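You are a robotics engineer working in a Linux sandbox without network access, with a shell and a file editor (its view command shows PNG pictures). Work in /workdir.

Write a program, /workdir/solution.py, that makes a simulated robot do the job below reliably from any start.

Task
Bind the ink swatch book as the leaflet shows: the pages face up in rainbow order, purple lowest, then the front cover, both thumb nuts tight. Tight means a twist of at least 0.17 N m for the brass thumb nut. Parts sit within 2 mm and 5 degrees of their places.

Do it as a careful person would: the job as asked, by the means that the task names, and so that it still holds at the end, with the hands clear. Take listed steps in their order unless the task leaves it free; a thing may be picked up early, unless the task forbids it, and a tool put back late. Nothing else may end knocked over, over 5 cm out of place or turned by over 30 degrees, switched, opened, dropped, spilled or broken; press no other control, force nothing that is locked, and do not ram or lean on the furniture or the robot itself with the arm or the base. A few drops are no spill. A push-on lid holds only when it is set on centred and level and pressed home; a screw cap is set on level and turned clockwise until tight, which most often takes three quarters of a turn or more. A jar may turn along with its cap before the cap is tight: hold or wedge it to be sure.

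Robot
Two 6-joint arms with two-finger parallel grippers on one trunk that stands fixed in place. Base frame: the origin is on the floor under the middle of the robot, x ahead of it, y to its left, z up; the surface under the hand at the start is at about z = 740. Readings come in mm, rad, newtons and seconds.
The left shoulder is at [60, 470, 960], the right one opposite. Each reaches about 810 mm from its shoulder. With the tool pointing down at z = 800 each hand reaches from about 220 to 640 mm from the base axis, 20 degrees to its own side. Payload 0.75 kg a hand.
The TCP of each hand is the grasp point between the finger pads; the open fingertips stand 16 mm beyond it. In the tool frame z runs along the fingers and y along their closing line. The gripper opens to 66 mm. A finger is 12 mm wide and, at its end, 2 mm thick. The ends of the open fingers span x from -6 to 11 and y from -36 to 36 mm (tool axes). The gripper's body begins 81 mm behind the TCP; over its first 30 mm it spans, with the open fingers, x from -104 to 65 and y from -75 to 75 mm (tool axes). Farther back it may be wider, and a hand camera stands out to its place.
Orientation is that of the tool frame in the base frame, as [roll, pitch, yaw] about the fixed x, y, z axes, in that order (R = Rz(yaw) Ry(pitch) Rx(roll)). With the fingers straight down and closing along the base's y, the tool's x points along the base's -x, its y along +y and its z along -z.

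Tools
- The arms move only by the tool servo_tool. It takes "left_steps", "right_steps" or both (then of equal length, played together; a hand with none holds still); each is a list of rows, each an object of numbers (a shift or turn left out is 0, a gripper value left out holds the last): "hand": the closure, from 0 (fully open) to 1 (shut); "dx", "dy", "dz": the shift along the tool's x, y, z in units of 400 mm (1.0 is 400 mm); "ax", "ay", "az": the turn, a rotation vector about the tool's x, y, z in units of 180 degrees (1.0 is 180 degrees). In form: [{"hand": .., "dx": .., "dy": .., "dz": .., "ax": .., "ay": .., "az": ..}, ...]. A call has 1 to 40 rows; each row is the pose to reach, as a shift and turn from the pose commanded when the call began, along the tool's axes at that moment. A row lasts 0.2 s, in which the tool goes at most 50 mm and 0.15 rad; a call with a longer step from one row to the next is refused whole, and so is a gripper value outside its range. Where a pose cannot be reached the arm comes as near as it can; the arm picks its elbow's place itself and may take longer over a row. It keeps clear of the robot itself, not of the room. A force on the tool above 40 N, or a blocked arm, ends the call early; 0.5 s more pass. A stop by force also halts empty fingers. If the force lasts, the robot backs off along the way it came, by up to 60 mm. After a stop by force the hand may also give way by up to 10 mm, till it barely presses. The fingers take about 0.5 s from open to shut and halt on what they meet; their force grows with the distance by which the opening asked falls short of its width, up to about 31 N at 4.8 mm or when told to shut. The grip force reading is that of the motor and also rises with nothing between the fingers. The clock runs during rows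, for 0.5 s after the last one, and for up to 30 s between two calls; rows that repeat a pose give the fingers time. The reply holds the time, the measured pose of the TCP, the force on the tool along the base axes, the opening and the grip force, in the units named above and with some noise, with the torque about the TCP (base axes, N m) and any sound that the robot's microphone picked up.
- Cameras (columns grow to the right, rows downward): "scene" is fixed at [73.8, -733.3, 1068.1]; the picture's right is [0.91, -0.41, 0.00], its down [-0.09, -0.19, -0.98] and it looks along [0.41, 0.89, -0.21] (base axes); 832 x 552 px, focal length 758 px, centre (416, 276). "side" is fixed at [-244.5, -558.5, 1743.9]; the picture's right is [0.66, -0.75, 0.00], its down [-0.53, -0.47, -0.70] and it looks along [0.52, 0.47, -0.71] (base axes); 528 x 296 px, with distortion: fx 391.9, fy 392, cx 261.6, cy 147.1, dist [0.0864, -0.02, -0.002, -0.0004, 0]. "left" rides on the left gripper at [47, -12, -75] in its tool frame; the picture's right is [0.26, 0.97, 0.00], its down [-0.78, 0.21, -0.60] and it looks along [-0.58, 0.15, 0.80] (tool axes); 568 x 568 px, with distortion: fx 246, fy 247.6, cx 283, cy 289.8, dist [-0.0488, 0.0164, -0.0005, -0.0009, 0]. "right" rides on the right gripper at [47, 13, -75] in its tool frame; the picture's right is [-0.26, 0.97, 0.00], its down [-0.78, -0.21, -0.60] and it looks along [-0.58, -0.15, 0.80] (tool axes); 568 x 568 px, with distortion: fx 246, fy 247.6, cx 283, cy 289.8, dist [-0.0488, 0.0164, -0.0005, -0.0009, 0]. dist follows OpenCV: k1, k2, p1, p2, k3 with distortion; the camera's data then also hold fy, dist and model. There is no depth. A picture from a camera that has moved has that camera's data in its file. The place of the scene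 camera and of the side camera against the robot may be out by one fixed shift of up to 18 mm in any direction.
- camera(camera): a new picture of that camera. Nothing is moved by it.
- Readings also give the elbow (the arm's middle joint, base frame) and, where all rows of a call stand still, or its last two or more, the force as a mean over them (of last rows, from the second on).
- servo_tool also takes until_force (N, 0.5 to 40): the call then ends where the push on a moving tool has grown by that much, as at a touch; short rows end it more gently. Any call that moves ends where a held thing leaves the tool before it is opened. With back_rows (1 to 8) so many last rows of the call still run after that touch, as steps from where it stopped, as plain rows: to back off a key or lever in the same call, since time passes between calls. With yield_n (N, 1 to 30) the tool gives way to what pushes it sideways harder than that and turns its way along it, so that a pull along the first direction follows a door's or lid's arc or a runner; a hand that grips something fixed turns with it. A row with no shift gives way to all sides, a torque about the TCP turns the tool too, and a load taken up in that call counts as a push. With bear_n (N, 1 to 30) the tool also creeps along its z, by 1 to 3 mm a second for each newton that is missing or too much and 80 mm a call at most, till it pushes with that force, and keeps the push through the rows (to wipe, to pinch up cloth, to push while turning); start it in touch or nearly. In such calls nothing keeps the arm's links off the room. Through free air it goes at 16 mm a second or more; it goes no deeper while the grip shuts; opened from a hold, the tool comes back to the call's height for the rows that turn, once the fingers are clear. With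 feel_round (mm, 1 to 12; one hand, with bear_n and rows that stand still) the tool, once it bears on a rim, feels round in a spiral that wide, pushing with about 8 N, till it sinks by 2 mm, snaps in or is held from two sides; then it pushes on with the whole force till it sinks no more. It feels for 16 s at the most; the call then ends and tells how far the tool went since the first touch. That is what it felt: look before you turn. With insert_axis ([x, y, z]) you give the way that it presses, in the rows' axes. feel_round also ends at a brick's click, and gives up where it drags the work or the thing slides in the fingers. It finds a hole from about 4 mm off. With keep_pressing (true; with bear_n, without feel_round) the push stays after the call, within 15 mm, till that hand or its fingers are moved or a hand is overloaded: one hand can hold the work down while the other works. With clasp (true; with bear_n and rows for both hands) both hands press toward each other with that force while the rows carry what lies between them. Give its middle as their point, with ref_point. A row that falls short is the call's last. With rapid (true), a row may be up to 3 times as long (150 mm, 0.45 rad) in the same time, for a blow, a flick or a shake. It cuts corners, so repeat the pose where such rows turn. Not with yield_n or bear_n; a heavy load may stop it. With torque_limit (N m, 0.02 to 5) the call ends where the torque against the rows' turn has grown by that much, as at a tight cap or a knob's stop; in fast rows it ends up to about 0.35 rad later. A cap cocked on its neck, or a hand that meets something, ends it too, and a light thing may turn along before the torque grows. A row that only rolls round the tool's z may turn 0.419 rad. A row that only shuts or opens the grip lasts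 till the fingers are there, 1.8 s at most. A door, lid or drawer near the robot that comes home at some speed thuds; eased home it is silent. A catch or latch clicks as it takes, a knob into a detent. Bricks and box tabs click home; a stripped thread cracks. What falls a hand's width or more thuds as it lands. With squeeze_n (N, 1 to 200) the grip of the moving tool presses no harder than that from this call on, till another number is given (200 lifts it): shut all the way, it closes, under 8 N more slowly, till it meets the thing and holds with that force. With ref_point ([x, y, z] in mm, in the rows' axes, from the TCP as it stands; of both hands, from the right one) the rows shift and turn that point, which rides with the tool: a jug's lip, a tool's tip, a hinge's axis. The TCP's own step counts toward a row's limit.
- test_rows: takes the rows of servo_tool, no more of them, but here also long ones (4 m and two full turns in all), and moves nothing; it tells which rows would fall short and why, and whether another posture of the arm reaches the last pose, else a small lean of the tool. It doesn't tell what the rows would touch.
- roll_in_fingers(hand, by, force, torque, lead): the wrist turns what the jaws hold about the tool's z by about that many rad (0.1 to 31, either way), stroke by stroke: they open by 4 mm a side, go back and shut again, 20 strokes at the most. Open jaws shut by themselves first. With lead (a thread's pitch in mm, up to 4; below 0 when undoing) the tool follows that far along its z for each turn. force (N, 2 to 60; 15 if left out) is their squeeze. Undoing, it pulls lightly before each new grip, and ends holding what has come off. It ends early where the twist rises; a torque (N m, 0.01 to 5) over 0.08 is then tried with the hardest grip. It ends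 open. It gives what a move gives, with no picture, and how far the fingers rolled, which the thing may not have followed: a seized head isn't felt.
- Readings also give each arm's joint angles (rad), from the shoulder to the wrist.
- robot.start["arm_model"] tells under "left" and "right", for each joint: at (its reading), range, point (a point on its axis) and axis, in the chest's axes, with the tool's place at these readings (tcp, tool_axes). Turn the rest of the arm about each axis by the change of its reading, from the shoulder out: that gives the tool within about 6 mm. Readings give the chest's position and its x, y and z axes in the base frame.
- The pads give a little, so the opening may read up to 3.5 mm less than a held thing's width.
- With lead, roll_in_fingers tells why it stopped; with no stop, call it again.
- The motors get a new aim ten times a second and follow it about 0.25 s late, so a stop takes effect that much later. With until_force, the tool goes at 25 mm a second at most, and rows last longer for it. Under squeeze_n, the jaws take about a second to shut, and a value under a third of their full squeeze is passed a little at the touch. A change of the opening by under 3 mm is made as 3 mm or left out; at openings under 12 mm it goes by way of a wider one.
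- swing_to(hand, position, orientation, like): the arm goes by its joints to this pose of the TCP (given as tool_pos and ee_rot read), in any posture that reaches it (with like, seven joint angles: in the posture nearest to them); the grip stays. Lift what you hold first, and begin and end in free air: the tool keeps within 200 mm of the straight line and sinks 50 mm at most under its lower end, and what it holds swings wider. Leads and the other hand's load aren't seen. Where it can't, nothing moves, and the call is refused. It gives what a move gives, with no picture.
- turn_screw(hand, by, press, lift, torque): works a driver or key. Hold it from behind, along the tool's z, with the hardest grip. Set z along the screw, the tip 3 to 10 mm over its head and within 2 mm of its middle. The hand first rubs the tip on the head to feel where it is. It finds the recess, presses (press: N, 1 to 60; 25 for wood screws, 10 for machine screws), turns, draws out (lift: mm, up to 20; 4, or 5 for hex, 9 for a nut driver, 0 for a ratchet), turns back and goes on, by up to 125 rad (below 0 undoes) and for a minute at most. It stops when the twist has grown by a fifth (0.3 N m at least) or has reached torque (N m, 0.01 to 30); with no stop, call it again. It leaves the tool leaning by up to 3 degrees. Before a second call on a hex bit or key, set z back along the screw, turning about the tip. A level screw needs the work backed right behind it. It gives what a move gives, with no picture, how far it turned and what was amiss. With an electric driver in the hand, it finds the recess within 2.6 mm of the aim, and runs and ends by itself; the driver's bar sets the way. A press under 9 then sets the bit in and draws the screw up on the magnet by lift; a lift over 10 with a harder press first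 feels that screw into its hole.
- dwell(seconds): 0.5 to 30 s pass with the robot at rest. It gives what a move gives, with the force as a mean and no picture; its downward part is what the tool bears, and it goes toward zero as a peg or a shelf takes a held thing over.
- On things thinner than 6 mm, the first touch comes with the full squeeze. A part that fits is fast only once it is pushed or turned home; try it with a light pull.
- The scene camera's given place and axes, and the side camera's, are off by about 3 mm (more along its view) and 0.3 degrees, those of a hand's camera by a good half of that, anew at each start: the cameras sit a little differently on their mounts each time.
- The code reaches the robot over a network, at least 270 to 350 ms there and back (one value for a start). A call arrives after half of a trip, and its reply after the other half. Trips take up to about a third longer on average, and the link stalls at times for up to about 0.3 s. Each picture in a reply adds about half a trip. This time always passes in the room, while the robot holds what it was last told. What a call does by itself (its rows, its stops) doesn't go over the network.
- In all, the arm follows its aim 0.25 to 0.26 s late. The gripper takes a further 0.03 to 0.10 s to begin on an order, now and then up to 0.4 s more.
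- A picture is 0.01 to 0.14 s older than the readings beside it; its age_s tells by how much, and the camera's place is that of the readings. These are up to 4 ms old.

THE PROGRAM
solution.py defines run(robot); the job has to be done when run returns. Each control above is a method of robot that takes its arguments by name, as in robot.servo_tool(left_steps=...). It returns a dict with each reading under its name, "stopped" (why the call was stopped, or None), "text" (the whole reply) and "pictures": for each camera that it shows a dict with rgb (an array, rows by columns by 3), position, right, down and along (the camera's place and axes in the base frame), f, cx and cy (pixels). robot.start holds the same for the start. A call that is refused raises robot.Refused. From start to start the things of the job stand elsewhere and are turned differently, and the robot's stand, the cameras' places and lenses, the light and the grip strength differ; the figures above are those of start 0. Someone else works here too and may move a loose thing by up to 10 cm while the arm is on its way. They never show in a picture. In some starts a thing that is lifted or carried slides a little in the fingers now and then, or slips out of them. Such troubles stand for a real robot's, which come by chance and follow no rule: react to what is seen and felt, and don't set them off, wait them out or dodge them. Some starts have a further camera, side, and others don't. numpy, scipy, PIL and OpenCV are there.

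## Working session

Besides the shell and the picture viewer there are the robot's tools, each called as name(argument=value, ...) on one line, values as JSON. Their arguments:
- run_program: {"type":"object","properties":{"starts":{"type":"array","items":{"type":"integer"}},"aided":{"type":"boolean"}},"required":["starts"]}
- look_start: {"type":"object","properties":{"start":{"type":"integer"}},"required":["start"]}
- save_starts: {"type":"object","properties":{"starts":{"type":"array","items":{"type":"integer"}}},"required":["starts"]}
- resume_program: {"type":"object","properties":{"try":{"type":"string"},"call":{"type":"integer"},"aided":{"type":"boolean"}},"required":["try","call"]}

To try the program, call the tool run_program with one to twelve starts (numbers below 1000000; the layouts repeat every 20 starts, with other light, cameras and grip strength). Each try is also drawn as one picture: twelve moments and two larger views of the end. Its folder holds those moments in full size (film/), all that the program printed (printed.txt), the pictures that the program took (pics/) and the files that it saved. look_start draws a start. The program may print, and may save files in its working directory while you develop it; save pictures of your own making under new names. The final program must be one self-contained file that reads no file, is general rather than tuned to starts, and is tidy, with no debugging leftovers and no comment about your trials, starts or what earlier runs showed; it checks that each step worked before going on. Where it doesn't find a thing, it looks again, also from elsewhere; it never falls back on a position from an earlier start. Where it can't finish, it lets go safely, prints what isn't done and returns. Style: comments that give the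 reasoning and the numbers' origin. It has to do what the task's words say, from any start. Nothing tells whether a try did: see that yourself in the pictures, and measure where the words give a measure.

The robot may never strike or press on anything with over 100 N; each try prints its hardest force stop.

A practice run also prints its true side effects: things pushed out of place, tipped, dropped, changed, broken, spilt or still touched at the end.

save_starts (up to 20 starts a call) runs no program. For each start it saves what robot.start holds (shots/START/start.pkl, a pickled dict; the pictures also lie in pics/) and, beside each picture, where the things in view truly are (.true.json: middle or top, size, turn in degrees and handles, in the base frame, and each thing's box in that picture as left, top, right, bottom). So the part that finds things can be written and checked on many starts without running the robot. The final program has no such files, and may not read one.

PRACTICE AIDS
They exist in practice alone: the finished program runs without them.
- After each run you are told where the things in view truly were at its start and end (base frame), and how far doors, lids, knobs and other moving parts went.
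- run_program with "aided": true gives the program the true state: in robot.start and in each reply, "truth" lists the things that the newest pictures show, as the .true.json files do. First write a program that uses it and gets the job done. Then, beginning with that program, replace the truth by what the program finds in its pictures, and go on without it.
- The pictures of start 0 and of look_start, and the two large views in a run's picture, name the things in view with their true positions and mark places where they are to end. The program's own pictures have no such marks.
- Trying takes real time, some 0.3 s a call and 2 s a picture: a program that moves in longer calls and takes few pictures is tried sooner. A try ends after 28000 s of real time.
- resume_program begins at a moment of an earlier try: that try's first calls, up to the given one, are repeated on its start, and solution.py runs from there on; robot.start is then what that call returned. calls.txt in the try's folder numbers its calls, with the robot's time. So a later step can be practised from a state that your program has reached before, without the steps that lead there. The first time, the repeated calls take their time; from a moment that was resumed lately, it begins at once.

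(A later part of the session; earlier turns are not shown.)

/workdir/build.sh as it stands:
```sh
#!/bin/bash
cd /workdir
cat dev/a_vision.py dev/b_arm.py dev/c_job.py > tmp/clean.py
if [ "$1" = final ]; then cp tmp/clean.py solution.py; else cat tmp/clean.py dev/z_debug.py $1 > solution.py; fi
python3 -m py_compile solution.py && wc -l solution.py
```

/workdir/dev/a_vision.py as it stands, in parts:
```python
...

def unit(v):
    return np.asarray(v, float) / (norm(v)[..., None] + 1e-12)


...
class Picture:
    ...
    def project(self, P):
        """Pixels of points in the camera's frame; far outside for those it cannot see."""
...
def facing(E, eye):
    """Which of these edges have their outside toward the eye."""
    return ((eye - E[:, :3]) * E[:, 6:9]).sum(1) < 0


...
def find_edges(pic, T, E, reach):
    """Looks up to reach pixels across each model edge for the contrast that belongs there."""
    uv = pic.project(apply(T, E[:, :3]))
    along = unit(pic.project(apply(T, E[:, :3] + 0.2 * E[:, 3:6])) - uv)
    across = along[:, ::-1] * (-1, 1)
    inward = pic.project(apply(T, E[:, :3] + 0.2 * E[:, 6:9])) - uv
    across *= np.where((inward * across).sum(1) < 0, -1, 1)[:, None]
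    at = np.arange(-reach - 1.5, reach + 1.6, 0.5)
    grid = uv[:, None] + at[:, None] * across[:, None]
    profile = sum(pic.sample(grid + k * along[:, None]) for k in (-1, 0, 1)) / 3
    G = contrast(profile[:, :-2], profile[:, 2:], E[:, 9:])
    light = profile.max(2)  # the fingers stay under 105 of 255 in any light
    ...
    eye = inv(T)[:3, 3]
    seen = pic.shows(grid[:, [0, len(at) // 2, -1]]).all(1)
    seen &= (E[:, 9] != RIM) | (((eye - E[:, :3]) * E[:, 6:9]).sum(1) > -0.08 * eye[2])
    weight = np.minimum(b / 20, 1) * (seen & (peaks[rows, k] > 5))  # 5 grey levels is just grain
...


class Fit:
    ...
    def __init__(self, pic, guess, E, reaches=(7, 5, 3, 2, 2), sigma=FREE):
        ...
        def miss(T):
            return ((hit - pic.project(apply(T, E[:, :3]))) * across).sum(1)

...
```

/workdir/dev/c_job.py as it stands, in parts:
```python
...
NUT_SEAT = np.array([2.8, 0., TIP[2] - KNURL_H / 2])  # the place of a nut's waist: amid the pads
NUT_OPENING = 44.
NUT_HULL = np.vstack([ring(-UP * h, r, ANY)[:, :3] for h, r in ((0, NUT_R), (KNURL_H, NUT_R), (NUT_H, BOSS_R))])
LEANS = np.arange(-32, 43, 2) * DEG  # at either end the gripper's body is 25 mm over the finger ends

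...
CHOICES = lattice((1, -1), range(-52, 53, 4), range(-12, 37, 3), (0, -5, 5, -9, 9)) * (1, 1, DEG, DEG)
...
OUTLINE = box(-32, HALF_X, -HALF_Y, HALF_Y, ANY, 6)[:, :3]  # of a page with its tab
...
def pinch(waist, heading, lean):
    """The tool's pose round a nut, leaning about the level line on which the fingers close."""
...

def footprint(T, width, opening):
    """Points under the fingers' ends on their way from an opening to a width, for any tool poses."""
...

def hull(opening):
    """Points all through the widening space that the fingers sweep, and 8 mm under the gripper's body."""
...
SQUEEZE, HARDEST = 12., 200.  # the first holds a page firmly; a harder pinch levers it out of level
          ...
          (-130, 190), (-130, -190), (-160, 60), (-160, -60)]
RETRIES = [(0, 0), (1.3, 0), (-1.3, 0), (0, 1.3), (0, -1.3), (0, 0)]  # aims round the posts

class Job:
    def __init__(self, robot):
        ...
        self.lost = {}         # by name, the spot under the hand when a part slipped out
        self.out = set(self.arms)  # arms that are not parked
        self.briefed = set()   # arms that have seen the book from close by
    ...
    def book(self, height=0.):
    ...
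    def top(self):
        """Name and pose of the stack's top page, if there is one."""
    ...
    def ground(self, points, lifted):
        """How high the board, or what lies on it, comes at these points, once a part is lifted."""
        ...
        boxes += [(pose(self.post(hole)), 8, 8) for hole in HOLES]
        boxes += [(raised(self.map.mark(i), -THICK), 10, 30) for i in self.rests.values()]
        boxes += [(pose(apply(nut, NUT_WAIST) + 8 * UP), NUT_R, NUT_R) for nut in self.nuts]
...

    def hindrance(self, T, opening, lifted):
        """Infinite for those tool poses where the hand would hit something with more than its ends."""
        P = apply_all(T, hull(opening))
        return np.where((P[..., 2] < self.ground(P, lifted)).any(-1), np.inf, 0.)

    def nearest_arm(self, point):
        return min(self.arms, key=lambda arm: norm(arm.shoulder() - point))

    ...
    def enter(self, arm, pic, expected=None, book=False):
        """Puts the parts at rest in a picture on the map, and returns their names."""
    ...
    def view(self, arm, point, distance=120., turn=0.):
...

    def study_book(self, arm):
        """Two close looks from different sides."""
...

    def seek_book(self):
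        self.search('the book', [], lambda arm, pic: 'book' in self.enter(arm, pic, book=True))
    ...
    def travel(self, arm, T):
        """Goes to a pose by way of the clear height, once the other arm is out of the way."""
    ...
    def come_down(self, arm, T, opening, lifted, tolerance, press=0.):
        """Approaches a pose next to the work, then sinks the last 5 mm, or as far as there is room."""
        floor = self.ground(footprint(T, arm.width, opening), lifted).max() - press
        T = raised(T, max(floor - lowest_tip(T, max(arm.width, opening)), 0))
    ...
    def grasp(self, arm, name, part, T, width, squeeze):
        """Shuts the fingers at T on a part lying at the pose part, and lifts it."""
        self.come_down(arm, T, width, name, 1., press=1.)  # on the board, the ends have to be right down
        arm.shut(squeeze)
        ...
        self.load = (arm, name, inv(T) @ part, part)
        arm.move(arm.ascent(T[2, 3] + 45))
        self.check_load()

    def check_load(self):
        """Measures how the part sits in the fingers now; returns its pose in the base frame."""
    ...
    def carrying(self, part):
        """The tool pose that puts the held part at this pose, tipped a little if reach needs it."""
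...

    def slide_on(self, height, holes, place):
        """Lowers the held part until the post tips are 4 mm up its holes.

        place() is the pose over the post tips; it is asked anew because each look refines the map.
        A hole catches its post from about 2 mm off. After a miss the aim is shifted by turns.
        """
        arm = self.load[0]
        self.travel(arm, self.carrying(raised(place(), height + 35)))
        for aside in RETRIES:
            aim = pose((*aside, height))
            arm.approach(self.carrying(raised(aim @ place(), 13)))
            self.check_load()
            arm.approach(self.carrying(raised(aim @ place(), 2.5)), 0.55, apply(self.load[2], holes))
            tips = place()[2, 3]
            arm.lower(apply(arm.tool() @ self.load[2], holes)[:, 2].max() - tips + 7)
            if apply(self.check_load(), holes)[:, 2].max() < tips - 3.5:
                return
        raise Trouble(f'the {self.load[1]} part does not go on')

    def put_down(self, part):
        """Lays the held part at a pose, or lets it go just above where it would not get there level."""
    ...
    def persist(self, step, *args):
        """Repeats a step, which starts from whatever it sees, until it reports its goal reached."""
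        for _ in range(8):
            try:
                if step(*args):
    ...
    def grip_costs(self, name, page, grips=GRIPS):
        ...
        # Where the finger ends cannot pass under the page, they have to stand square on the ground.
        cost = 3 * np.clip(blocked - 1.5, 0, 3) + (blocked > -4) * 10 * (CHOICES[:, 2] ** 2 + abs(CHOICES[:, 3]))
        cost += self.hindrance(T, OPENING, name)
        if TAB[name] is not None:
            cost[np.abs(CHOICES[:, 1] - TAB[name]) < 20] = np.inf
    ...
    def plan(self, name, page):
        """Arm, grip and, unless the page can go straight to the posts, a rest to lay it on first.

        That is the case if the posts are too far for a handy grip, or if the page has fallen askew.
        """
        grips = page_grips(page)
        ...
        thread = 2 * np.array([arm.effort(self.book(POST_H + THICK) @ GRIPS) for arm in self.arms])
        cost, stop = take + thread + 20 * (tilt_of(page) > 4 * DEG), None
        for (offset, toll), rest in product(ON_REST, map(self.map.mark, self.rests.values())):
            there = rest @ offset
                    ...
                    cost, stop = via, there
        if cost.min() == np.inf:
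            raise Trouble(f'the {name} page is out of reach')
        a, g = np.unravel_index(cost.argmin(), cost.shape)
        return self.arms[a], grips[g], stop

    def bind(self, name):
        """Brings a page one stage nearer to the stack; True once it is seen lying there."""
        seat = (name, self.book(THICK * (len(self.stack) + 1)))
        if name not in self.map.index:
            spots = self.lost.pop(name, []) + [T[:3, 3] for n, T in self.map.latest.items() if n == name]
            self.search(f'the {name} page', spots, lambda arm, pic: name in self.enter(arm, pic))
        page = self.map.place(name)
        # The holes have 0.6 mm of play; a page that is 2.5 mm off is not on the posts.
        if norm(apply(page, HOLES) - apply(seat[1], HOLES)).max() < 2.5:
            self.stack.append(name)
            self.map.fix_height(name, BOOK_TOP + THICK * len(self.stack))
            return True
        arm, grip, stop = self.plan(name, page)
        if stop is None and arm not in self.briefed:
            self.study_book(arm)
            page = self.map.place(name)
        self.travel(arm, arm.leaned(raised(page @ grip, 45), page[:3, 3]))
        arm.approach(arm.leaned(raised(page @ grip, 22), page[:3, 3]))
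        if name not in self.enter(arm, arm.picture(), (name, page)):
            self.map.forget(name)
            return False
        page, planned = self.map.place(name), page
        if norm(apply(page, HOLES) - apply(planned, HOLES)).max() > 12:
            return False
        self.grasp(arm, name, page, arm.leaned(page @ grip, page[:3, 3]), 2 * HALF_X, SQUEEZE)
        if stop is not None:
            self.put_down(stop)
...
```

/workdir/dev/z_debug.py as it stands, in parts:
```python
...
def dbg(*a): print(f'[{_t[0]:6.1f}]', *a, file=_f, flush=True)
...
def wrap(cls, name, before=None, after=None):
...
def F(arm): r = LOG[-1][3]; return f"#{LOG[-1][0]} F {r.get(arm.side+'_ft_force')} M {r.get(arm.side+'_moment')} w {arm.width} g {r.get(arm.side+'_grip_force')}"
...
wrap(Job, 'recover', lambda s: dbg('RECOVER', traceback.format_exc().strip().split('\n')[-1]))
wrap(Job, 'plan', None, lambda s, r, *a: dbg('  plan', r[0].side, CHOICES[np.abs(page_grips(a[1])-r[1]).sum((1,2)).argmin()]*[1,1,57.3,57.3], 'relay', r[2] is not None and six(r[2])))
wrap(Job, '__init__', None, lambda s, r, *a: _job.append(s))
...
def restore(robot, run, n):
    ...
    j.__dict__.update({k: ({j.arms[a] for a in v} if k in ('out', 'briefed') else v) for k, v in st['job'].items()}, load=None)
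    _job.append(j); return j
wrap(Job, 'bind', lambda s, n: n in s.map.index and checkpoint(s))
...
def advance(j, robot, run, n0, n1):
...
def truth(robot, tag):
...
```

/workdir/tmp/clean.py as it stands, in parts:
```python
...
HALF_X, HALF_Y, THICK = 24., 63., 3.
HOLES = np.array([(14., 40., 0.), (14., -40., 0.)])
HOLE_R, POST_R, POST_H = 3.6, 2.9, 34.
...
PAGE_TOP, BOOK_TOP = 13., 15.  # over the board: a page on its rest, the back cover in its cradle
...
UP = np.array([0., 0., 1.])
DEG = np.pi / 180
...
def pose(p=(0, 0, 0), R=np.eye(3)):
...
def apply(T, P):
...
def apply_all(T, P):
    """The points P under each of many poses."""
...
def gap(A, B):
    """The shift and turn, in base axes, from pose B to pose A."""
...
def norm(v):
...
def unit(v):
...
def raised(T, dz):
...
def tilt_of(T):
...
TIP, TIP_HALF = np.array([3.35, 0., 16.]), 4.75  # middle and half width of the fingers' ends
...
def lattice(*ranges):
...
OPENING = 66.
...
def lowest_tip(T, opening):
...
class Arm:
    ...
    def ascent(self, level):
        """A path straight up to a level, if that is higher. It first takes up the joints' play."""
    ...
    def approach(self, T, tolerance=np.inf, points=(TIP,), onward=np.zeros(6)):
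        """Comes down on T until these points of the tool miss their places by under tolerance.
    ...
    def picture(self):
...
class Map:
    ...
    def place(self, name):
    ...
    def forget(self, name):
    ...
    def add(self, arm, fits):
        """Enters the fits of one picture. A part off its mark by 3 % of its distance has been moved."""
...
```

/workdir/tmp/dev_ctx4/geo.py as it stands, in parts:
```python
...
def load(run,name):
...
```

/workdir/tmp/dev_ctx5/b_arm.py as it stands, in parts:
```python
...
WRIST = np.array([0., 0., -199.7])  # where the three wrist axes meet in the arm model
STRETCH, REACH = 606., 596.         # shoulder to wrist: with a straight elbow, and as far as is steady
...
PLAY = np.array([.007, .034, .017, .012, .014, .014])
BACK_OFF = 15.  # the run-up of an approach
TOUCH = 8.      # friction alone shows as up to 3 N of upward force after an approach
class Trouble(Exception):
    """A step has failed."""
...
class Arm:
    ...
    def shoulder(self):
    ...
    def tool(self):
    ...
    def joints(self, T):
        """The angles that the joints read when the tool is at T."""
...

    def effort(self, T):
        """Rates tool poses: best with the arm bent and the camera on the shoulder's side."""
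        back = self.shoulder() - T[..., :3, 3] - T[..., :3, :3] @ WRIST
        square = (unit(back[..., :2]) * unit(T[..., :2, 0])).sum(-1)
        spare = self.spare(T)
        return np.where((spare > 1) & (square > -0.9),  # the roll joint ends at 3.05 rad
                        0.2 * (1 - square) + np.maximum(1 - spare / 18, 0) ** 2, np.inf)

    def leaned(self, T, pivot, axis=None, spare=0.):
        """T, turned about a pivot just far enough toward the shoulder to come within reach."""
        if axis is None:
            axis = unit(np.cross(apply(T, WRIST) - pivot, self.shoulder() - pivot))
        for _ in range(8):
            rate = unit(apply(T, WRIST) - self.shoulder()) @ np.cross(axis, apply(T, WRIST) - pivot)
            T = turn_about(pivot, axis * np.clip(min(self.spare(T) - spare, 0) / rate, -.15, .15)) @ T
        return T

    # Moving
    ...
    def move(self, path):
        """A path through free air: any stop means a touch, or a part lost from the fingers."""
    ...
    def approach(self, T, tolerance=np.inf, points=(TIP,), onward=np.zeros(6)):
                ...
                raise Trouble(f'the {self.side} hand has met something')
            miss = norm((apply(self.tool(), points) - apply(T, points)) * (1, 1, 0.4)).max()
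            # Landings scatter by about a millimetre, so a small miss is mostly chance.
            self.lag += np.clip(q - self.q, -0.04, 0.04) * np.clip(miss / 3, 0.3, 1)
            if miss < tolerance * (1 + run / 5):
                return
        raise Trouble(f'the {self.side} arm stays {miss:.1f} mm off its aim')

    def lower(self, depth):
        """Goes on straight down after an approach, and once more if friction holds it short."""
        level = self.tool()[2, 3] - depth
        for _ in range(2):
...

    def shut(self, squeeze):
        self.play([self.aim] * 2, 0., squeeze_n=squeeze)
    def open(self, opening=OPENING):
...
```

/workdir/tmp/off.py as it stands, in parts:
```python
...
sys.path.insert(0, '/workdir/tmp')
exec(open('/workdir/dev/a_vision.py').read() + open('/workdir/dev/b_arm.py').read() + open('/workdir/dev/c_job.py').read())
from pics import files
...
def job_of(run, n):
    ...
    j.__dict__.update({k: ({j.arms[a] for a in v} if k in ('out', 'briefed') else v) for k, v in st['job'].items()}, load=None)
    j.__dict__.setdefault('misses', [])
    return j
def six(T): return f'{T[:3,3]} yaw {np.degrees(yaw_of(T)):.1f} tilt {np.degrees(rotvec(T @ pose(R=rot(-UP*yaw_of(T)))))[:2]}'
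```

```bash
cd /workdir && python3 tmp/pp.py 3 560 019_start104:32 019_start104:36 019_start111:425
```

```text
(no output)
```

View /workdir/tmp/a.png

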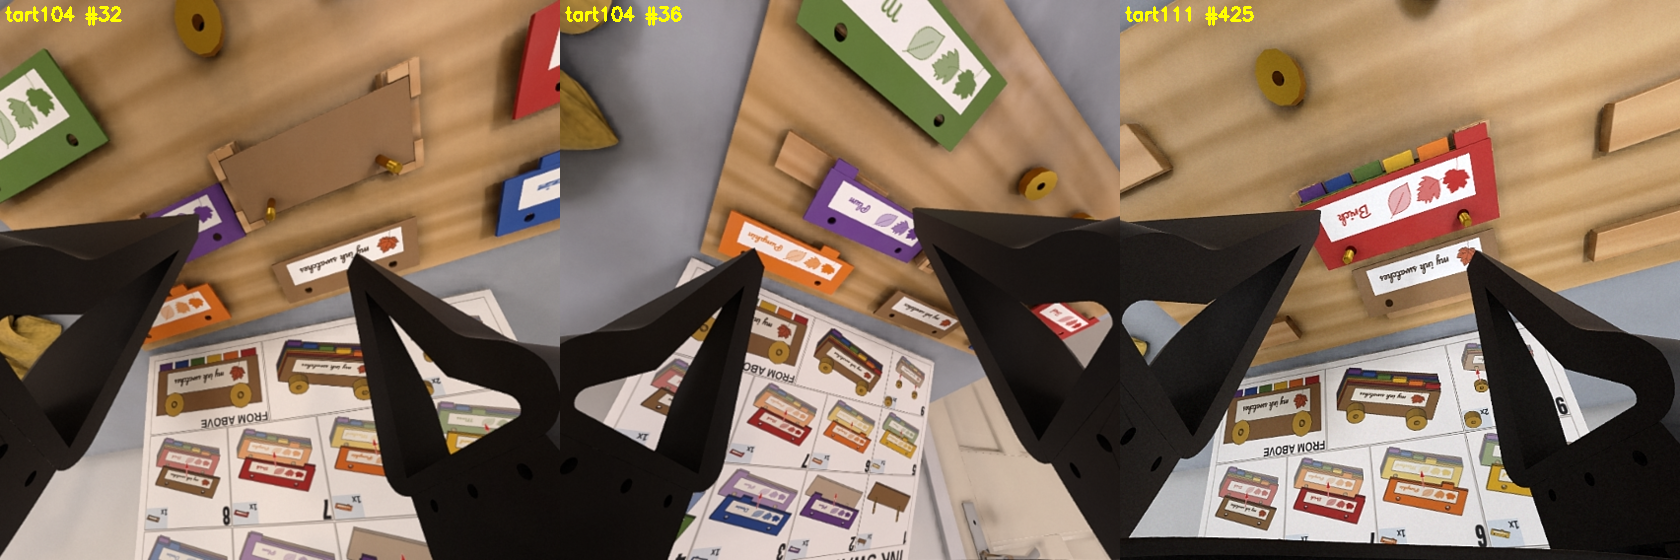

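```bash
cd /workdir && mkdir -p tmp/dev_ctx6 && cp dev/*.py tmp/dev_ctx6/ && python3 tmp/t_plan.py 0 > tmp/plan_ctx6.txt 2>&1; cat tmp/t_plan.py; python3 - <<'E'
import re
p='/workdir/dev/b_arm.py'; s=open(p).read()
old=s[s.index("    def effort(self, T):"):s.index("    def leaned(self")]
new='''    def effort(self, T):
        """Rates tool poses: best with the elbow bent and the wrist not rolled, infinite past its limits.

        Upper arm and forearm are equally long, which gives the forearm's slope and the wrist's hinge.
        Near a straight wrist, a small move of the tool would spin the two roll joints.
        """
        out = T[..., :3, 3] + T[..., :3, :3] @ WRIST - self.shoulder()
        ahead = unit(out * (1, 1, 0))
        slope = np.arcsin(unit(out)[..., 2:]) - np.arccos(np.minimum(norm(out) / STRETCH, 1))[..., None]
        hinge = np.cross(np.cos(slope) * ahead + np.sin(slope) * UP, T[..., :3, 2])
        bent = (hinge * np.cross(UP, ahead)).sum(-1) > 0.3
        square = (unit(hinge) * T[..., :3, 1]).sum(-1)  # the cosine of the roll, which ends at 3.05 rad
        spare = self.spare(T)
        return np.where(bent & (spare > 1) & (square > -0.9),
                        0.2 * (1 - square) + np.maximum(1 - spare / 18, 0) ** 2, np.inf)

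'''
s=s.replace(old,new)
old=s[s.index("            miss = norm((apply(self.tool(), points)"):s.index("    def lower(self, depth):")]
new='''            miss = norm((apply(self.tool(), points) - apply(T, points)) * (1, 1, 0.4)).max()
            if miss > 25:  # far more than friction and sag: the arm cannot get there
                break
            # Landings scatter by about a millimetre, so a small miss is mostly chance.
            self.lag = np.clip(self.lag + (q - self.q) * np.clip(miss / 3, 0.3, 1), -MOST_LAG, MOST_LAG)
            if miss < tolerance * (1 + run / 5):
                return
        raise Trouble(f'the {self.side} arm stays {miss:.1f} mm off its aim')

'''
s=s.replace(old,new)
s=s.replace('''BACK_OFF = 15.  # the run-up''','''MOST_LAG = np.array([.02, .04, .07, .04, .05, .04])  # what friction and sag together can come to
BACK_OFF = 15.  # the run-up''')
s=s.replace('''    def shut(self, squeeze):''','''    def glide(self, shift):
        """Goes on in a straight line, in 4 mm steps that each make up for what friction has held back."""
        T = self.tool()
        for part in np.linspace(0, shift, int(norm(shift) / 4) + 1)[1:]:
            self.move([self.aim + np.clip(self.joints(pose(part) @ T) - self.q, -0.02, 0.02)])
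            if norm(self.force) > 2 * TOUCH:
                raise Trouble(f'the {self.side} hand has met something')

    def shut(self, squeeze):''')
open(p,'w').write(s)
E
python3 tmp/t_plan.py 0 > tmp/plan_new.txt 2>&1; diff tmp/plan_ctx6.txt tmp/plan_new.txt | cut -c1-260
```

```text
import sys,time,pickle; sys.path.insert(0,'dev')
exec(open('tmp/off.py').read())
from truthfit import BOOK
LAY=dict(purple=(0,-190),blue=(88,190),green=(-88,-190),yellow=(-88,190),orange=(88,-190),red=(0,190),cover=(92,0))
seen=set()
for s in range(20):
    if BOOK[s] in seen: continue
    seen.add(BOOK[s])
    class Rb: start=pickle.load(open(f'shots/{s}/start.pkl','rb'))
    j=Job.__new__(Job); j.arms=[Arm(Rb,h) for h in('left','right')]; j.map=m=Map(j.arms); j.rests={}; j.stack=[]; j.nuts=[]; j.load=None
    for a in j.arms: a.error[1]=float(sys.argv[1])*DEG
    def put(n,T): m.index[n]=len(m.marks); m.marks.append(np.r_[T[:3,3],yaw_of(T)]); m.latest[n]=T
    for n,p in LAY.items(): put(n,flat((*np.add(BOOK[s],p),763))); j.rests[n]=m.index[n]
    put('book',flat((*BOOK[s],765)))
    print('layout',s,BOOK[s],'nut leans',[ (round(lean_of(nut_grip(a,j.seat(h)+2*UP))/DEG,1),len(j.stroke(a,j.seat(h)+2*UP))) for h in HOLES for a in [j.nearest_arm(j.post(h))]])
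    t0=time.time()
    for n in ORDER:
        txt=''
        for _ in range(4):
            try: a,g,stop=j.plan(n,m.place(n))
            except Trouble as t: txt+=str(t); break
            c=CHOICES[np.abs(GRIPS-g).sum((1,2)).argmin()]*[1,1,57.3,57.3]
            txt+=f' {a.side[0]}{c.round().astype(int).tolist()} sp{a.spare(m.place(n)@g):.0f}/{a.spare((j.book(37) if stop is None else stop)@g):.0f}'
            if stop is None: break
            txt+=f' -> {(stop[:2,3]-BOOK[s]).round()} {yaw_of(stop)/DEG:.0f} |'; put(n,stop)
        if '->' in txt or 'reach' in txt or abs(c[1])>24: print('   ',n,txt)
        j.stack.append(n); put(n,j.book(3*len(j.stack)))
    print('    t',round(time.time()-t0,1))
4c4
<     orange  r[-1, -4, 12, 0] sp15/137 -> [ -88. -190.] 0 | l[1, 8, 3, 0] sp19/112
---
>     orange  r[-1, -4, 12, 0] sp15/137 -> [ -88. -190.] 0 | l[1, 4, 3, 0] sp15/109
7c7,8
<     t 0.8
---
>     orange  r[-1, -16, 21, 0] sp12/133 -> [ -88. -190.] 0 | l[1, 0, -3, 0] sp36/124
>     t 1.0
9c10
<     orange  r[-1, -28, 30, -5] sp9/142 -> [ -88. -190.] 0 | l[1, 0, 0, 0] sp19/92
---
>     orange  r[-1, -32, 27, -5] sp7/140 -> [ -88. -190.] 0 | l[1, 0, 0, 0] sp19/92
14a16
>     green  l[1, 28, 27, 0] sp10/65
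16,17c18,19
<     cover  l[1, 32, 30, -5] sp4/232 -> [-88. 190.] 0 | l[1, 8, 9, 0] sp192/18
<     t 11.3
---
>     cover  l[1, 36, 27, -5] sp3/60 -> [ 88. 190.] 0 | l[1, 8, 9, 0] sp26/18
>     t 11.5
21,23c23,25
<     purple  l[1, 32, 33, -5] sp9/113
<     orange  r[-1, -44, 33, -5] sp2/153 -> [ -88. -190.] 0 | l[1, 8, 21, 0] sp18/69
<     t 5.5
---
>     purple  l[1, 36, 30, -5] sp7/111
>     orange  r[-1, -48, 30, -5] sp1/152 -> [ -88. -190.] 0 | l[1, 8, 21, 0] sp18/69
>     t 6.7
26c28
<     t 2.1
---
>     t 3.8
```

```bash
cd /workdir && python3 - <<'E'
p='/workdir/dev/b_arm.py'; s=open(p).read()
old=s[s.index("    def effort(self, T):"):s.index("    def leaned(self")]
new='''    def effort(self, T):
        """Rates tool poses: best with the elbow bent and the camera on the shoulder's side.

        Two things rule a pose out: a nearly straight wrist, which would spin its two roll joints,
        and a roll near its end at 3.05 rad. Upper arm and forearm are equally long.
        """
        out = T[..., :3, 3] + T[..., :3, :3] @ WRIST - self.shoulder()
        ahead, spare = unit(out * (1, 1, 0)), self.spare(T)
        slope = np.arcsin(unit(out)[..., 2:]) - np.arccos(np.minimum(norm(out) / STRETCH, 1))[..., None]
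        hinge = np.cross(np.cos(slope) * ahead + np.sin(slope) * UP, T[..., :3, 2])
        sound = (dot(hinge, np.cross(UP, ahead)) > 0.25) & (dot(unit(hinge), T[..., :3, 1]) > -0.9)
        turned = 1 + dot(ahead, unit(T[..., :3, 0] * (1, 1, 0)))
        return np.where(sound & (spare > 1), 0.2 * turned + np.maximum(1 - spare / 18, 0) ** 2, np.inf)

'''
s=s.replace(old,new); open(p,'w').write(s)
p='/workdir/dev/a_vision.py'; s=open(p).read()
s=s.replace('''def unit(v):''','''def dot(a, b):
    return (a * b).sum(-1)


def unit(v):''')
s=s.replace("return ((eye - E[:, :3]) * E[:, 6:9]).sum(1) < 0","return dot(eye - E[:, :3], E[:, 6:9]) < 0")
s=s.replace("np.where((inward * across).sum(1) < 0, -1, 1)","np.where(dot(inward, across) < 0, -1, 1)")
s=s.replace("(((eye - E[:, :3]) * E[:, 6:9]).sum(1) > -0.08 * eye[2])","(dot(eye - E[:, :3], E[:, 6:9]) > -0.08 * eye[2])")
s=s.replace("return ((hit - pic.project(apply(T, E[:, :3]))) * across).sum(1)","return dot(hit - pic.project(apply(T, E[:, :3])), across)")
open(p,'w').write(s)
E
python3 tmp/t_plan.py 0 > tmp/plan_new.txt 2>&1; diff tmp/plan_ctx6.txt tmp/plan_new.txt | cut -c1-260; cat tmp/plan_new.txt
```

```text
2c2
<     t 0.5
---
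>     t 0.6
5c5
<     t 0.9
---
>     t 1.0
7c7
<     t 0.8
---
>     t 0.9
17c17
<     t 11.3
---
>     t 11.9
23c23
<     t 5.5
---
>     t 5.6
26c26
<     t 2.1
---
>     t 2.2
layout 0 (420, 35) nut leans [(np.float64(0.0), 37), (np.float64(4.5), 37)]
    t 0.6
layout 1 (420, 135) nut leans [(np.float64(0.0), 37), (np.float64(0.0), 37)]
    orange  r[-1, -4, 12, 0] sp15/137 -> [ -88. -190.] 0 | l[1, 8, 3, 0] sp19/112
    t 1.0
layout 3 (420, 185) nut leans [(np.float64(0.0), 37), (np.float64(0.0), 37)]
    t 0.9
layout 4 (470, 185) nut leans [(np.float64(0.0), 37), (np.float64(0.0), 37)]
    orange  r[-1, -28, 30, -5] sp9/142 -> [ -88. -190.] 0 | l[1, 0, 0, 0] sp19/92
    t 0.9
layout 6 (370, 35) nut leans [(np.float64(0.0), 37), (np.float64(0.0), 37)]
    t 0.5
layout 7 (520, 85) nut leans [(np.float64(1.7), 37), (np.float64(15.4), 25)]
    purple  r[-1, -4, 9, 0] sp30/16 -> [  -4. -179.] 20 | l[1, 40, 33, 0] sp12/81
    orange  r[-1, -28, 24, -5] sp9/128 -> [ -88. -190.] 20 | l[1, 8, 27, 0] sp11/55
    cover  l[1, 32, 30, -5] sp4/232 -> [-88. 190.] 0 | l[1, 8, 9, 0] sp192/18
    t 11.9
layout 11 (420, 235) nut leans [(np.float64(0.0), 37), (np.float64(0.0), 37)]
    t 0.5
layout 18 (520, 135) nut leans [(np.float64(0.0), 37), (np.float64(6.6), 35)]
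    purple  l[1, 32, 33, -5] sp9/113
    orange  r[-1, -44, 33, -5] sp2/153 -> [ -88. -190.] 0 | l[1, 8, 21, 0] sp18/69
    t 5.6
layout 19 (470, 35) nut leans [(np.float64(0.0), 37), (np.float64(13.4), 27)]
    green  r[-1, -32, 18, 0] sp206/15
    t 2.2
```

```bash
cd /workdir && python3 - <<'E'
p='/workdir/dev/c_job.py'; s=open(p).read()
def rep(a,b):
    global s
    assert s.count(a)==1,(s.count(a),a)
    s=s.replace(a,b)
def between(a,b): return s[s.index(a):s.index(b)]
rep(between("def footprint(","def hull("),'''def footprint(T, width, opening, margin=5.5):
    """Points under and round the fingers' ends on their way from an opening to a width, for any tool poses."""
    side = np.linspace(width / 2 + 2, opening / 2 + 1 + margin, 4)
    return apply_all(T, lattice(np.linspace(-1, 1, 4) * (TIP_HALF + margin), np.r_[side, -side], [0]) + TIP)


''')
rep("RETRIES = [(0, 0), (1.3, 0), (-1.3, 0), (0, 1.3), (0, -1.3), (0, 0)]  # aims round the posts",
    "ASIDE = [(0, 0), (0, 0), (-1.3, 0), (1.3, 0), (0, 1.3), (0, -1.3)]  # the aim at a post, miss by miss")
rep("""        self.out = set(self.arms)""","""        self.snags = []        # where the finger ends were in grips that have just failed
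        self.misses = 0        # how often the part in turn has missed the posts
        self.out = set(self.arms)""")
rep("-THICK), 10, 30) for i","-THICK), 14, 45) for i")
rep(between("    def hindrance(","    def nearest_arm("),'''    def hindrance(self, T, opening, lifted):
        """Rates tool poses: bad where a grip has failed, infinite where more than the finger ends would touch."""
        P = apply_all(T, hull(opening))
        snagged = norm(apply_all(T, FINGER_ENDS[:1]) - np.reshape(self.snags, (-1, 3))) < 12
        return np.where((P[..., 2] < self.ground(P, lifted)).any(-1), np.inf, 4 * snagged.sum(-1))

''')
rep("NUT_OPENING = 44.\n","NUT_OPENING = 44.\nFINGER_ENDS = TIP + lattice([0], (OPENING / 2, -OPENING / 2), [0])\n")
rep(between("    def study_book(","    def seek_book("),'''    def brief(self, arm):
        """Two close looks at the book from different sides."""
        good = 0
        for turn in (0., 0.8, -0.8, 0.4):
            pic = self.view(arm, self.book()[:3, 3], 85., turn * arm.sense)
            good += 'book' in self.enter(arm, pic, self.top(), book=True)
            if good == 2:
                self.briefed.add(arm)
                return
        self.seek_book()
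        raise Trouble('the book is not where it was')

    def rehearse(self, arm, grip):
        """Looks at the book from the very posture of threading, where the arm's remaining errors cancel."""
        if arm not in self.briefed:
            self.brief(arm)
        page = self.book(POST_H + 25)
        self.travel(arm, arm.leaned(page @ grip, page[:3, 3]))
        if 'book' not in self.enter(arm, arm.picture(), self.top(), book=True):
            self.brief(arm)

''')
rep("footprint(T, arm.width, opening), lifted).max() - press","footprint(T, arm.width, opening, 3.), lifted).max() - press")
rep('''        self.come_down(arm, T, width, name, 1., press=1.)''','''        self.snags += list(apply(T, FINGER_ENDS))
        self.come_down(arm, T, width, name, 1., press=1.)''')
rep('''        arm.move(arm.ascent(T[2, 3] + 45))
        self.check_load()
''','''        arm.move(arm.ascent(T[2, 3] + 45))
        self.check_load()
        self.snags = []
''')
rep(between("    def slide_on(","    def put_down("),'''    def slide_on(self, height, holes, place):
        """Lowers the held part until the post tips are 4 mm up its holes.

        place() is the pose over the post tips; it is asked anew because each look refines the map.
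        A hole catches its post from about 2 mm off. A miss levers the part in the fingers, and a
        second one would lever it out, so the part then has to be gripped anew.
        """
        arm, aim = self.load[0], pose((*ASIDE[self.misses % len(ASIDE)], height))
        self.travel(arm, self.carrying(raised(place(), height + 35)))
        arm.approach(self.carrying(raised(aim @ place(), 13)))
        self.check_load()
        arm.approach(self.carrying(raised(aim @ place(), 2.5)), 0.55, apply(self.load[2], holes))
        tips = place()[2, 3]
        arm.lower(apply(arm.tool() @ self.load[2], holes)[:, 2].max() - tips + 7)
        if apply(self.check_load(), holes)[:, 2].max() > tips - 3.5:
            self.misses += 1
            raise Trouble(f'the {self.load[1]} part has missed the posts')
        self.misses = 0

''')
rep("for _ in range(8):\n            try:","for _ in range(12):\n            try:")
rep('''        cost = 3 * np.clip(blocked - 1.5, 0, 3) + (blocked > -4) * 10 * (CHOICES[:, 2] ** 2 + abs(CHOICES[:, 3]))
        cost += self.hindrance(T, OPENING, name)
''','''        cost = 3 * np.maximum(blocked - 1.5, 0) + (blocked > -4) * 10 * (CHOICES[:, 2] ** 2 + abs(CHOICES[:, 3]))
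        cost += np.where(blocked > THICK, np.inf, self.hindrance(T, OPENING, name))
''')
rep('''        That is the case if the posts are too far for a handy grip, or if the page has fallen askew.
        """''','''        That is the case if the posts are too far for a handy grip, or if the page has fallen askew or
        onto something. None if the page offers no grip.
        """''')
rep('''        cost, stop = take + thread + 20 * (tilt_of(page) > 4 * DEG), None
''','''        beneath = self.ground(apply(page, OUTLINE), name).max() - self.map.board
        askew = tilt_of(page) > 4 * DEG or beneath > PAGE_TOP - 1
        cost, stop = np.where(askew, np.inf, take + thread), None
''')
rep('''        if cost.min() == np.inf:
            raise Trouble(f'the {name} page is out of reach')
        a, g = np.unravel_index(cost.argmin(), cost.shape)
        return self.arms[a], grips[g], stop
''','''        a, g = np.unravel_index(cost.argmin(), cost.shape)
        return (self.arms[a], grips[g], stop) if cost[a, g] < np.inf else None

    def shove(self, name, page):
        """Pushes a wedged page half its length on, with the shut fingers against one of its ends."""
        options = []
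        for x, y, heading, lean in lattice((0, -12, 12), (HALF_Y, -HALF_Y), range(0, 360, 30), (0, 15, 30)):
            push = -HALF_Y * unit(page[:3, 1] * (y, y, 0))
            T = pinch(apply(page, (x, y, -1)), heading * DEG, lean * DEG)  # the ends 3 mm under the page
            track = np.array([pose(push * part) @ T for part in np.linspace(-0.25, 1, 6)])
            rise = max(self.ground(footprint(track, 0, 0, 2.), name).max() + 1 - lowest_tip(T, 0), 0)
            ahead = self.ground(apply(page, OUTLINE) + push, name).mean() - self.map.board
            cost = rise + ahead / 3 + abs(x) / 12 + lean / 30 + self.hindrance(track, 0, name).max()
            options += [(cost + arm.effort(track).max(), arm, raised(track[0], rise), push)
                        for arm in self.arms if rise < 5]
        cost, arm, T, push = min(options, key=lambda option: option[0], default=[np.inf] * 4)
        if cost == np.inf:
            raise Trouble(f'the {name} page is out of reach')
        self.map.forget(name)
        self.travel(arm, raised(T, 60))
        arm.shut(SQUEEZE)
        try:
            arm.approach(raised(T, 20))
            self.come_down(arm, T, 0., name, 1.5)
            arm.glide(1.25 * push)
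        finally:  # the fingers must not open down there
            arm.move(arm.ascent(T[2, 3] + 60))
        arm.open()
''')
rep('''        arm, grip, stop = self.plan(name, page)
        if stop is None and arm not in self.briefed:
            self.study_book(arm)
''','''        plan = self.plan(name, page)
        if not plan:  # a look from afar or past a finger may have misled
            self.map.forget(name)
            arm = self.nearest_arm(page[:3, 3])
            if name in self.enter(arm, self.view(arm, page[:3, 3], 85.), (name, page)):
                if not self.plan(name, self.map.place(name)):
                    self.shove(name, self.map.place(name))
            return False
        arm, grip, stop = plan
        if stop is None:
            self.rehearse(arm, grip)
''')
rep("                self.study_book(arm)\n","                self.brief(arm)\n")
open(p,'w').write(s)
p='/workdir/dev/z_debug.py'; s=open(p).read()
rep("wrap(Job, 'plan', None, lambda s, r, *a: dbg(","wrap(Job, 'shove', lambda s, n, p: dbg('SHOVE', n, six(p)))\nwrap(Arm, 'glide', lambda s, v: (setattr(s, '_T', s.tool()), dbg('  glide', v)), lambda s, r, v: dbg('  glide went', gap(s.tool(), s._T)*[1,1,1,57,57,57], F(s)))\nwrap(Job, 'rehearse', lambda s, *a: dbg('  rehearse'))\nwrap(Job, 'plan', None, lambda s, r, *a: dbg('  no plan', six(a[1])) if r is None else dbg(")
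rep("    _job.append(j); return j","    j.__dict__.setdefault('snags', []); j.__dict__.setdefault('misses', 0); _job.append(j); return j")
open(p,'w').write(s)
E
sed -i "s/j.nuts=\[\]; j.load=None/j.nuts=[]; j.load=None; j.snags=[]/; s/try: a,g,stop=j.plan(n,m.place(n))/try: a,g,stop=j.plan(n,m.place(n))/; s/except Trouble as t/except TypeError as t/" tmp/t_plan.py; sed -i "s/j.__dict__.setdefault('misses', \[\])/j.__dict__.setdefault('snags', [])/" tmp/off.py
python3 tmp/t_plan.py 0 > tmp/plan_new.txt 2>&1; diff tmp/plan_ctx6.txt tmp/plan_new.txt | cut -c1-260
```

```text
2c2
<     t 0.5
---
>     t 0.6
5c5
<     t 0.9
---
>     t 1.0
7c7
<     t 0.8
---
>     t 1.0
10c10
<     t 0.9
---
>     t 1.0
12c12
<     t 0.5
---
>     t 0.6
15c15
<     orange  r[-1, -28, 24, -5] sp9/128 -> [ -88. -190.] 20 | l[1, 8, 27, 0] sp11/55
---
>     orange  r[-1, -12, 27, -5] sp5/125 -> [ -88. -190.] 20 | l[1, 8, 27, 0] sp11/55
17c17
<     t 11.3
---
>     t 12.8
23c23
<     t 5.5
---
>     t 5.9
26c26
<     t 2.1
---
>     t 2.2
```

```bash
cd /workdir && cat > dev/x7.py <<'E'
CASES = [('019_start111', 426, 426, 'cover'), ('019_start101', 342, 342, 'orange'), ('019_start104', 37, 37, 'purple'),
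         ('019_start119', 168, 189, 'green'), ('019_start113', 4, 73, 'purple'), ('019_start118', 618, 618, 'nut')]
def _run(robot):
    for run_, n0, n1, what in CASES:
        r = {n: r for n, _, _, r in pickle.load(open(f'/workdir/runs/{run_}/log.pkl', 'rb'))}[n1]
        if norm(np.subtract(r['left_tool_pos'], robot.start['left_tool_pos'])) + norm(np.subtract(r['right_tool_pos'], robot.start['right_tool_pos'])) < 3: break
    else: raise SystemExit('no case')
    j = restore(robot, run_, n0); advance(j, robot, run_, n0, n1); j.briefed.clear()
    if n1 != n0: j.map.forget(what)
    if what == 'nut':
        def screw(arm, hole): raise StopIteration
        j.screw = screw
        try: j.persist(j.fasten, HOLES[1])
        except StopIteration: pass
    else: j.persist(j.bind, what)
    print('done'); truth(robot, what)
E
./build.sh dev/x7.py; head -c 600 runs/019_start111/calls.txt; grep -n "^42[4-7]" runs/019_start111/calls.txt | cut -c1-150; ls runs/016_start6; head -5 runs/018_start6/calls.txt | cut -c1-200
```

```text
1593 solution.py
1 4.1 s servo_tool
2 6.7 s servo_tool
3 8.0 s dwell
4 8.3 s camera
5 10.9 s servo_tool
6 12.2 s dwell
7 12.5 s camera
8 15.9 s servo_tool
9 17.1 s dwell
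10 17.5 s camera
11 22.1 s servo_tool
12 24.6 s servo_tool
13 25.9 s dwell
14 26.2 s camera
15 28.9 s servo_tool
16 30.3 s servo_tool
17 32.7 s servo_tool
18 34.8 s servo_tool
19 36.0 s dwell
20 36.3 s camera
21 39.7 s servo_tool
22 43.7 s servo_tool
23 46.5 s dwell
24 48.0 s servo_tool
25 48.3 s camera
26 51.3 s servo_tool
27 52.6 s dwell
28 52.9 s camera
29 55.4 s servo_tool
30 56.6 s dwell
31 57.0 s camera
32 60.0 s servo_tool
33 61.3 s dwe424:424 803.4 s dwell
425:425 803.7 s camera
426:426 805.4 s servo_tool
427:427 806.6 s servo_tool
calls.txt
dbg.txt
film
film.png
log.pkl
pics
printed.txt
solution.py
state247.pkl
state279.pkl
1 2.2 s servo_tool
2 5.2 s servo_tool
3 6.5 s dwell
4 6.8 s camera
5 10.6 s servo_tool
```

resume_program(try="019_start111", call=426, aided=true)

```text
start 111: the program ran to its end; ended at 952 s after 86 calls; force stops 0; side effects: none; picture: runs/022_start111/film.png
truly, at the start (base frame, mm): purple swatch page middle [416.0, 45.0, 761.0], turned -90.0 degrees; blue swatch page middle [504.0, 425.0, 761.0], turned -90.0 degrees; green swatch page middle [328.0, 45.0, 761.0], turned -90.0 degrees; yellow swatch page middle [328.0, 425.0, 761.0], turned -90.0 degrees; orange swatch page middle [504.0, 45.0, 761.0], turned -90.0 degrees; red swatch page middle [416.0, 425.0, 761.0], turned -90.0 degrees; front cover middle [512.0, 235.0, 761.0], turned -90.0 degrees; brass thumb nut middle [316.0, 288.0, 757.0], turned 69.0 degrees; brass thumb nut middle [332.0, 195.0, 757.0], turned -90.0 degrees; leaf-stamped t-shirt middle [448.0, -206.0, 770.0], its own corners (two of the hem, then the upper outer ends) [[467.0, -158.0, 742.0], [462.0, -223.0, 741.0], [465.0, -290.0, 741.0], [409.0, -144.0, 741.0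]], the middle of its top edge [437.0, -259.0, 767.0], 21% lying open; back cover with posts middle [420.0, 235.0, 780.0], turned -90.0 degrees; swatch book board middle [420.0, 235.0, 753.0], turned -90.0 degrees; leaflet middle [679.0, 131.0, 873.0], turned -92.0 degrees
truly, at the end (base frame, mm): purple swatch page middle [417.0, 236.0, 767.0], turned -90.0 degrees; blue swatch page middle [417.0, 236.0, 770.0], turned -90.0 degrees; green swatch page middle [416.0, 236.0, 773.0], turned -90.0 degrees; yellow swatch page middle [417.0, 235.0, 776.0], turned -90.0 degrees; orange swatch page middle [417.0, 235.0, 779.0], turned -90.0 degrees; red swatch page middle [417.0, 236.0, 782.0], turned -90.0 degrees; front cover middle [420.0, 236.0, 785.0], turned -90.0 degrees; brass thumb nut middle [316.0, 288.0, 757.0], turned 69.0 degrees; brass thumb nut middle [332.0, 195.0, 757.0], turned -90.0 degrees; back cover with posts middle [420.0, 235.0, 780.0], turned -90.0 degrees; swatch book board middle [420.0, 235.0, 753.0], turned -90.0 degrees; folded yellow t-shirt middle [400.0, -515.0, 771.0], turned -89.0 degrees; folded yellow t-shirt middle [410.0, -511.0, 750.0], turned -91.0 degrees; leaflet middle [679.0, 131.0, 873.0], turned -92.0 degrees; leaf-stamped t-shirt middle [448.0, -206.0, 770.0], its own corners (two of the hem, then the upper outer ends) [[467.0, -158.0, 742.0], [462.0, -223.0, 741.0], [465.0, -290.0, 741.0], [409.0, -144.0, 741.0]], the middle of its top edge [437.0, -259.0, 767.0], 21% lying open
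done
```

resume_program(try="019_start113", call=73, aided=true)

```text
start 113: the program ran to its end; ended at 326 s after 100 calls; force stops 0; side effects: none; picture: runs/023_start113/film.png
truly, at the start (base frame, mm): purple swatch page middle [416.0, -55.0, 761.0], turned -90.0 degrees; blue swatch page middle [504.0, 325.0, 761.0], turned -90.0 degrees; green swatch page middle [328.0, -55.0, 761.0], turned -90.0 degrees; yellow swatch page middle [328.0, 325.0, 761.0], turned -90.0 degrees; orange swatch page middle [504.0, -55.0, 761.0], turned -90.0 degrees; red swatch page middle [416.0, 325.0, 761.0], turned -90.0 degrees; front cover middle [512.0, 135.0, 761.0], turned -90.0 degrees; brass thumb nut middle [332.0, 175.0, 757.0], turned -90.0 degrees; brass thumb nut middle [332.0, 95.0, 757.0], turned -90.0 degrees; back cover with posts middle [420.0, 135.0, 780.0], turned -90.0 degrees; swatch book board middle [420.0, 135.0, 753.0], turned -90.0 degrees; leaf-stamped t-shirt middle [448.0, -306.0, 770.0], its own corners (two of the hem, then the upper outer ends) [[467.0, -258.0, 742.0], [462.0, -323.0, 741.0], [465.0, -390.0, 741.0], [409.0, -244.0, 741.0]], the middle of its top edge [437.0, -359.0, 767.0], 21% lying open; leaflet middle [694.0, 146.0, 873.0], turned -84.0 degrees
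truly, at the end (base frame, mm): purple swatch page middle [417.0, 135.0, 767.0], turned -90.0 degrees; blue swatch page middle [504.0, 325.0, 761.0], turned -90.0 degrees; green swatch page middle [328.0, -55.0, 761.0], turned -90.0 degrees; yellow swatch page middle [328.0, 325.0, 761.0], turned -90.0 degrees; orange swatch page middle [504.0, -55.0, 761.0], turned -90.0 degrees; red swatch page middle [416.0, 325.0, 761.0], turned -90.0 degrees; front cover middle [512.0, 135.0, 761.0], turned -90.0 degrees; brass thumb nut middle [332.0, 175.0, 757.0], turned -90.0 degrees; brass thumb nut middle [332.0, 95.0, 757.0], turned -90.0 degrees; back cover with posts middle [420.0, 135.0, 780.0], turned -90.0 degrees; swatch book board middle [420.0, 135.0, 753.0], turned -90.0 degrees; leaf-stamped t-shirt middle [448.0, -306.0, 770.0], its own corners (two of the hem, then the upper outer ends) [[467.0, -258.0, 742.0], [462.0, -323.0, 741.0], [465.0, -390.0, 741.0], [409.0, -244.0, 741.0]], the middle of its top edge [437.0, -359.0, 767.0], 21% lying open; leaflet middle [694.0, 146.0, 873.0], turned -84.0 degrees; folded yellow t-shirt middle [400.0, -615.0, 771.0], turned -89.0 degrees; folded yellow t-shirt middle [410.0, -610.0, 750.0], turned -91.0 degrees
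done
```

resume_program(try="019_start104", call=37, aided=true)

```text
start 104: the program ran to its end; ended at 217 s after 63 calls; force stops 0; side effects: none; picture: runs/024_start104/film.png
truly, at the start (base frame, mm): purple swatch page middle [466.0, -5.0, 761.0], turned -90.0 degrees; blue swatch page middle [554.0, 375.0, 761.0], turned -90.0 degrees; green swatch page middle [378.0, -5.0, 761.0], turned -90.0 degrees; yellow swatch page middle [378.0, 375.0, 761.0], turned -90.0 degrees; orange swatch page middle [554.0, -5.0, 761.0], turned -90.0 degrees; red swatch page middle [466.0, 375.0, 761.0], turned -90.0 degrees; front cover middle [562.0, 185.0, 761.0], turned -90.0 degrees; brass thumb nut middle [382.0, 225.0, 757.0], turned -90.0 degrees; brass thumb nut middle [382.0, 145.0, 757.0], turned -90.0 degrees; leaf-stamped t-shirt middle [498.0, -256.0, 770.0], its own corners (two of the hem, then the upper outer ends) [[517.0, -208.0, 742.0], [512.0, -273.0, 741.0], [515.0, -340.0, 741.0], [459.0, -194.0, 741.0]], the middle of its top edge [487.0, -309.0, 767.0], 21% lying open; back cover with posts middle [470.0, 185.0, 780.0], turned -90.0 degrees; swatch book board middle [470.0, 185.0, 753.0], turned -90.0 degrees
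truly, at the end (base frame, mm): purple swatch page middle [465.0, 185.0, 767.0], turned -90.0 degrees; blue swatch page middle [554.0, 375.0, 761.0], turned -90.0 degrees; green swatch page middle [378.0, -5.0, 761.0], turned -90.0 degrees; yellow swatch page middle [378.0, 375.0, 761.0], turned -90.0 degrees; orange swatch page middle [554.0, -5.0, 761.0], turned -90.0 degrees; red swatch page middle [466.0, 375.0, 761.0], turned -90.0 degrees; front cover middle [562.0, 185.0, 761.0], turned -90.0 degrees; brass thumb nut middle [382.0, 225.0, 757.0], turned -90.0 degrees; brass thumb nut middle [382.0, 145.0, 757.0], turned -90.0 degrees; back cover with posts middle [470.0, 185.0, 780.0], turned -90.0 degrees; swatch book board middle [470.0, 185.0, 753.0], turned -90.0 degrees; folded yellow t-shirt middle [450.0, -565.0, 771.0], turned -89.0 degrees; leaflet middle [736.0, 108.0, 873.0], turned -96.0 degrees; folded yellow t-shirt middle [460.0, -561.0, 750.0], turned -91.0 degrees; leaf-stamped t-shirt middle [498.0, -256.0, 770.0], its own corners (two of the hem, then the upper outer ends) [[517.0, -208.0, 742.0], [512.0, -273.0, 741.0], [515.0, -340.0, 741.0], [459.0, -194.0, 741.0]], the middle of its top edge [487.0, -309.0, 767.0], 21% lying open
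done
```

resume_program(try="019_start119", call=189, aided=true)

```text
start 119: the program ran to its end; ended at 546 s after 62 calls; force stops 0; side effects: none; picture: runs/025_start119/film.png
truly, at the start (base frame, mm): purple swatch page middle [466.0, -155.0, 761.0], turned -90.0 degrees; blue swatch page middle [554.0, 225.0, 761.0], turned -90.0 degrees; green swatch page middle [378.0, -155.0, 761.0], turned -90.0 degrees; yellow swatch page middle [378.0, 225.0, 761.0], turned -90.0 degrees; orange swatch page middle [554.0, -155.0, 761.0], turned -90.0 degrees; red swatch page middle [466.0, 225.0, 761.0], turned -90.0 degrees; front cover middle [562.0, 35.0, 761.0], turned -90.0 degrees; brass thumb nut middle [382.0, 75.0, 757.0], turned -90.0 degrees; brass thumb nut middle [400.0, 10.0, 757.0], turned 146.0 degrees; leaf-stamped t-shirt middle [498.0, -406.0, 770.0], its own corners (two of the hem, then the upper outer ends) [[517.0, -358.0, 742.0], [512.0, -423.0, 741.0], [515.0, -490.0, 741.0], [459.0, -344.0, 741.0]], the middle of its top edge [487.0, -459.0, 767.0], 21% lying open; back cover with posts middle [470.0, 35.0, 780.0], turned -90.0 degrees; swatch book board middle [470.0, 35.0, 753.0], turned -90.0 degrees
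truly, at the end (base frame, mm): purple swatch page middle [466.0, 36.0, 767.0], turned -90.0 degrees; blue swatch page middle [467.0, 36.0, 770.0], turned -90.0 degrees; green swatch page middle [467.0, 36.0, 773.0], turned -90.0 degrees; yellow swatch page middle [378.0, 225.0, 761.0], turned -90.0 degrees; orange swatch page middle [554.0, -155.0, 761.0], turned -90.0 degrees; red swatch page middle [466.0, 225.0, 761.0], turned -90.0 degrees; front cover middle [562.0, 36.0, 761.0], turned -90.0 degrees; brass thumb nut middle [382.0, 75.0, 757.0], turned -90.0 degrees; brass thumb nut middle [400.0, 10.0, 757.0], turned 146.0 degrees; back cover with posts middle [471.0, 35.0, 780.0], turned -90.0 degrees; swatch book board middle [470.0, 35.0, 753.0], turned -90.0 degrees; leaf-stamped t-shirt middle [498.0, -406.0, 770.0], its own corners (two of the hem, then the upper outer ends) [[517.0, -358.0, 742.0], [512.0, -423.0, 741.0], [515.0, -490.0, 741.0], [459.0, -344.0, 741.0]], the middle of its top edge [487.0, -459.0, 767.0], 21% lying open; leaflet middle [763.0, 50.0, 873.0], turned -89.0 degrees; folded yellow t-shirt middle [450.0, -715.0, 771.0], turned -89.0 degrees; folded yellow t-shirt middle [460.0, -711.0, 750.0], turned -91.0 degrees
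done
```

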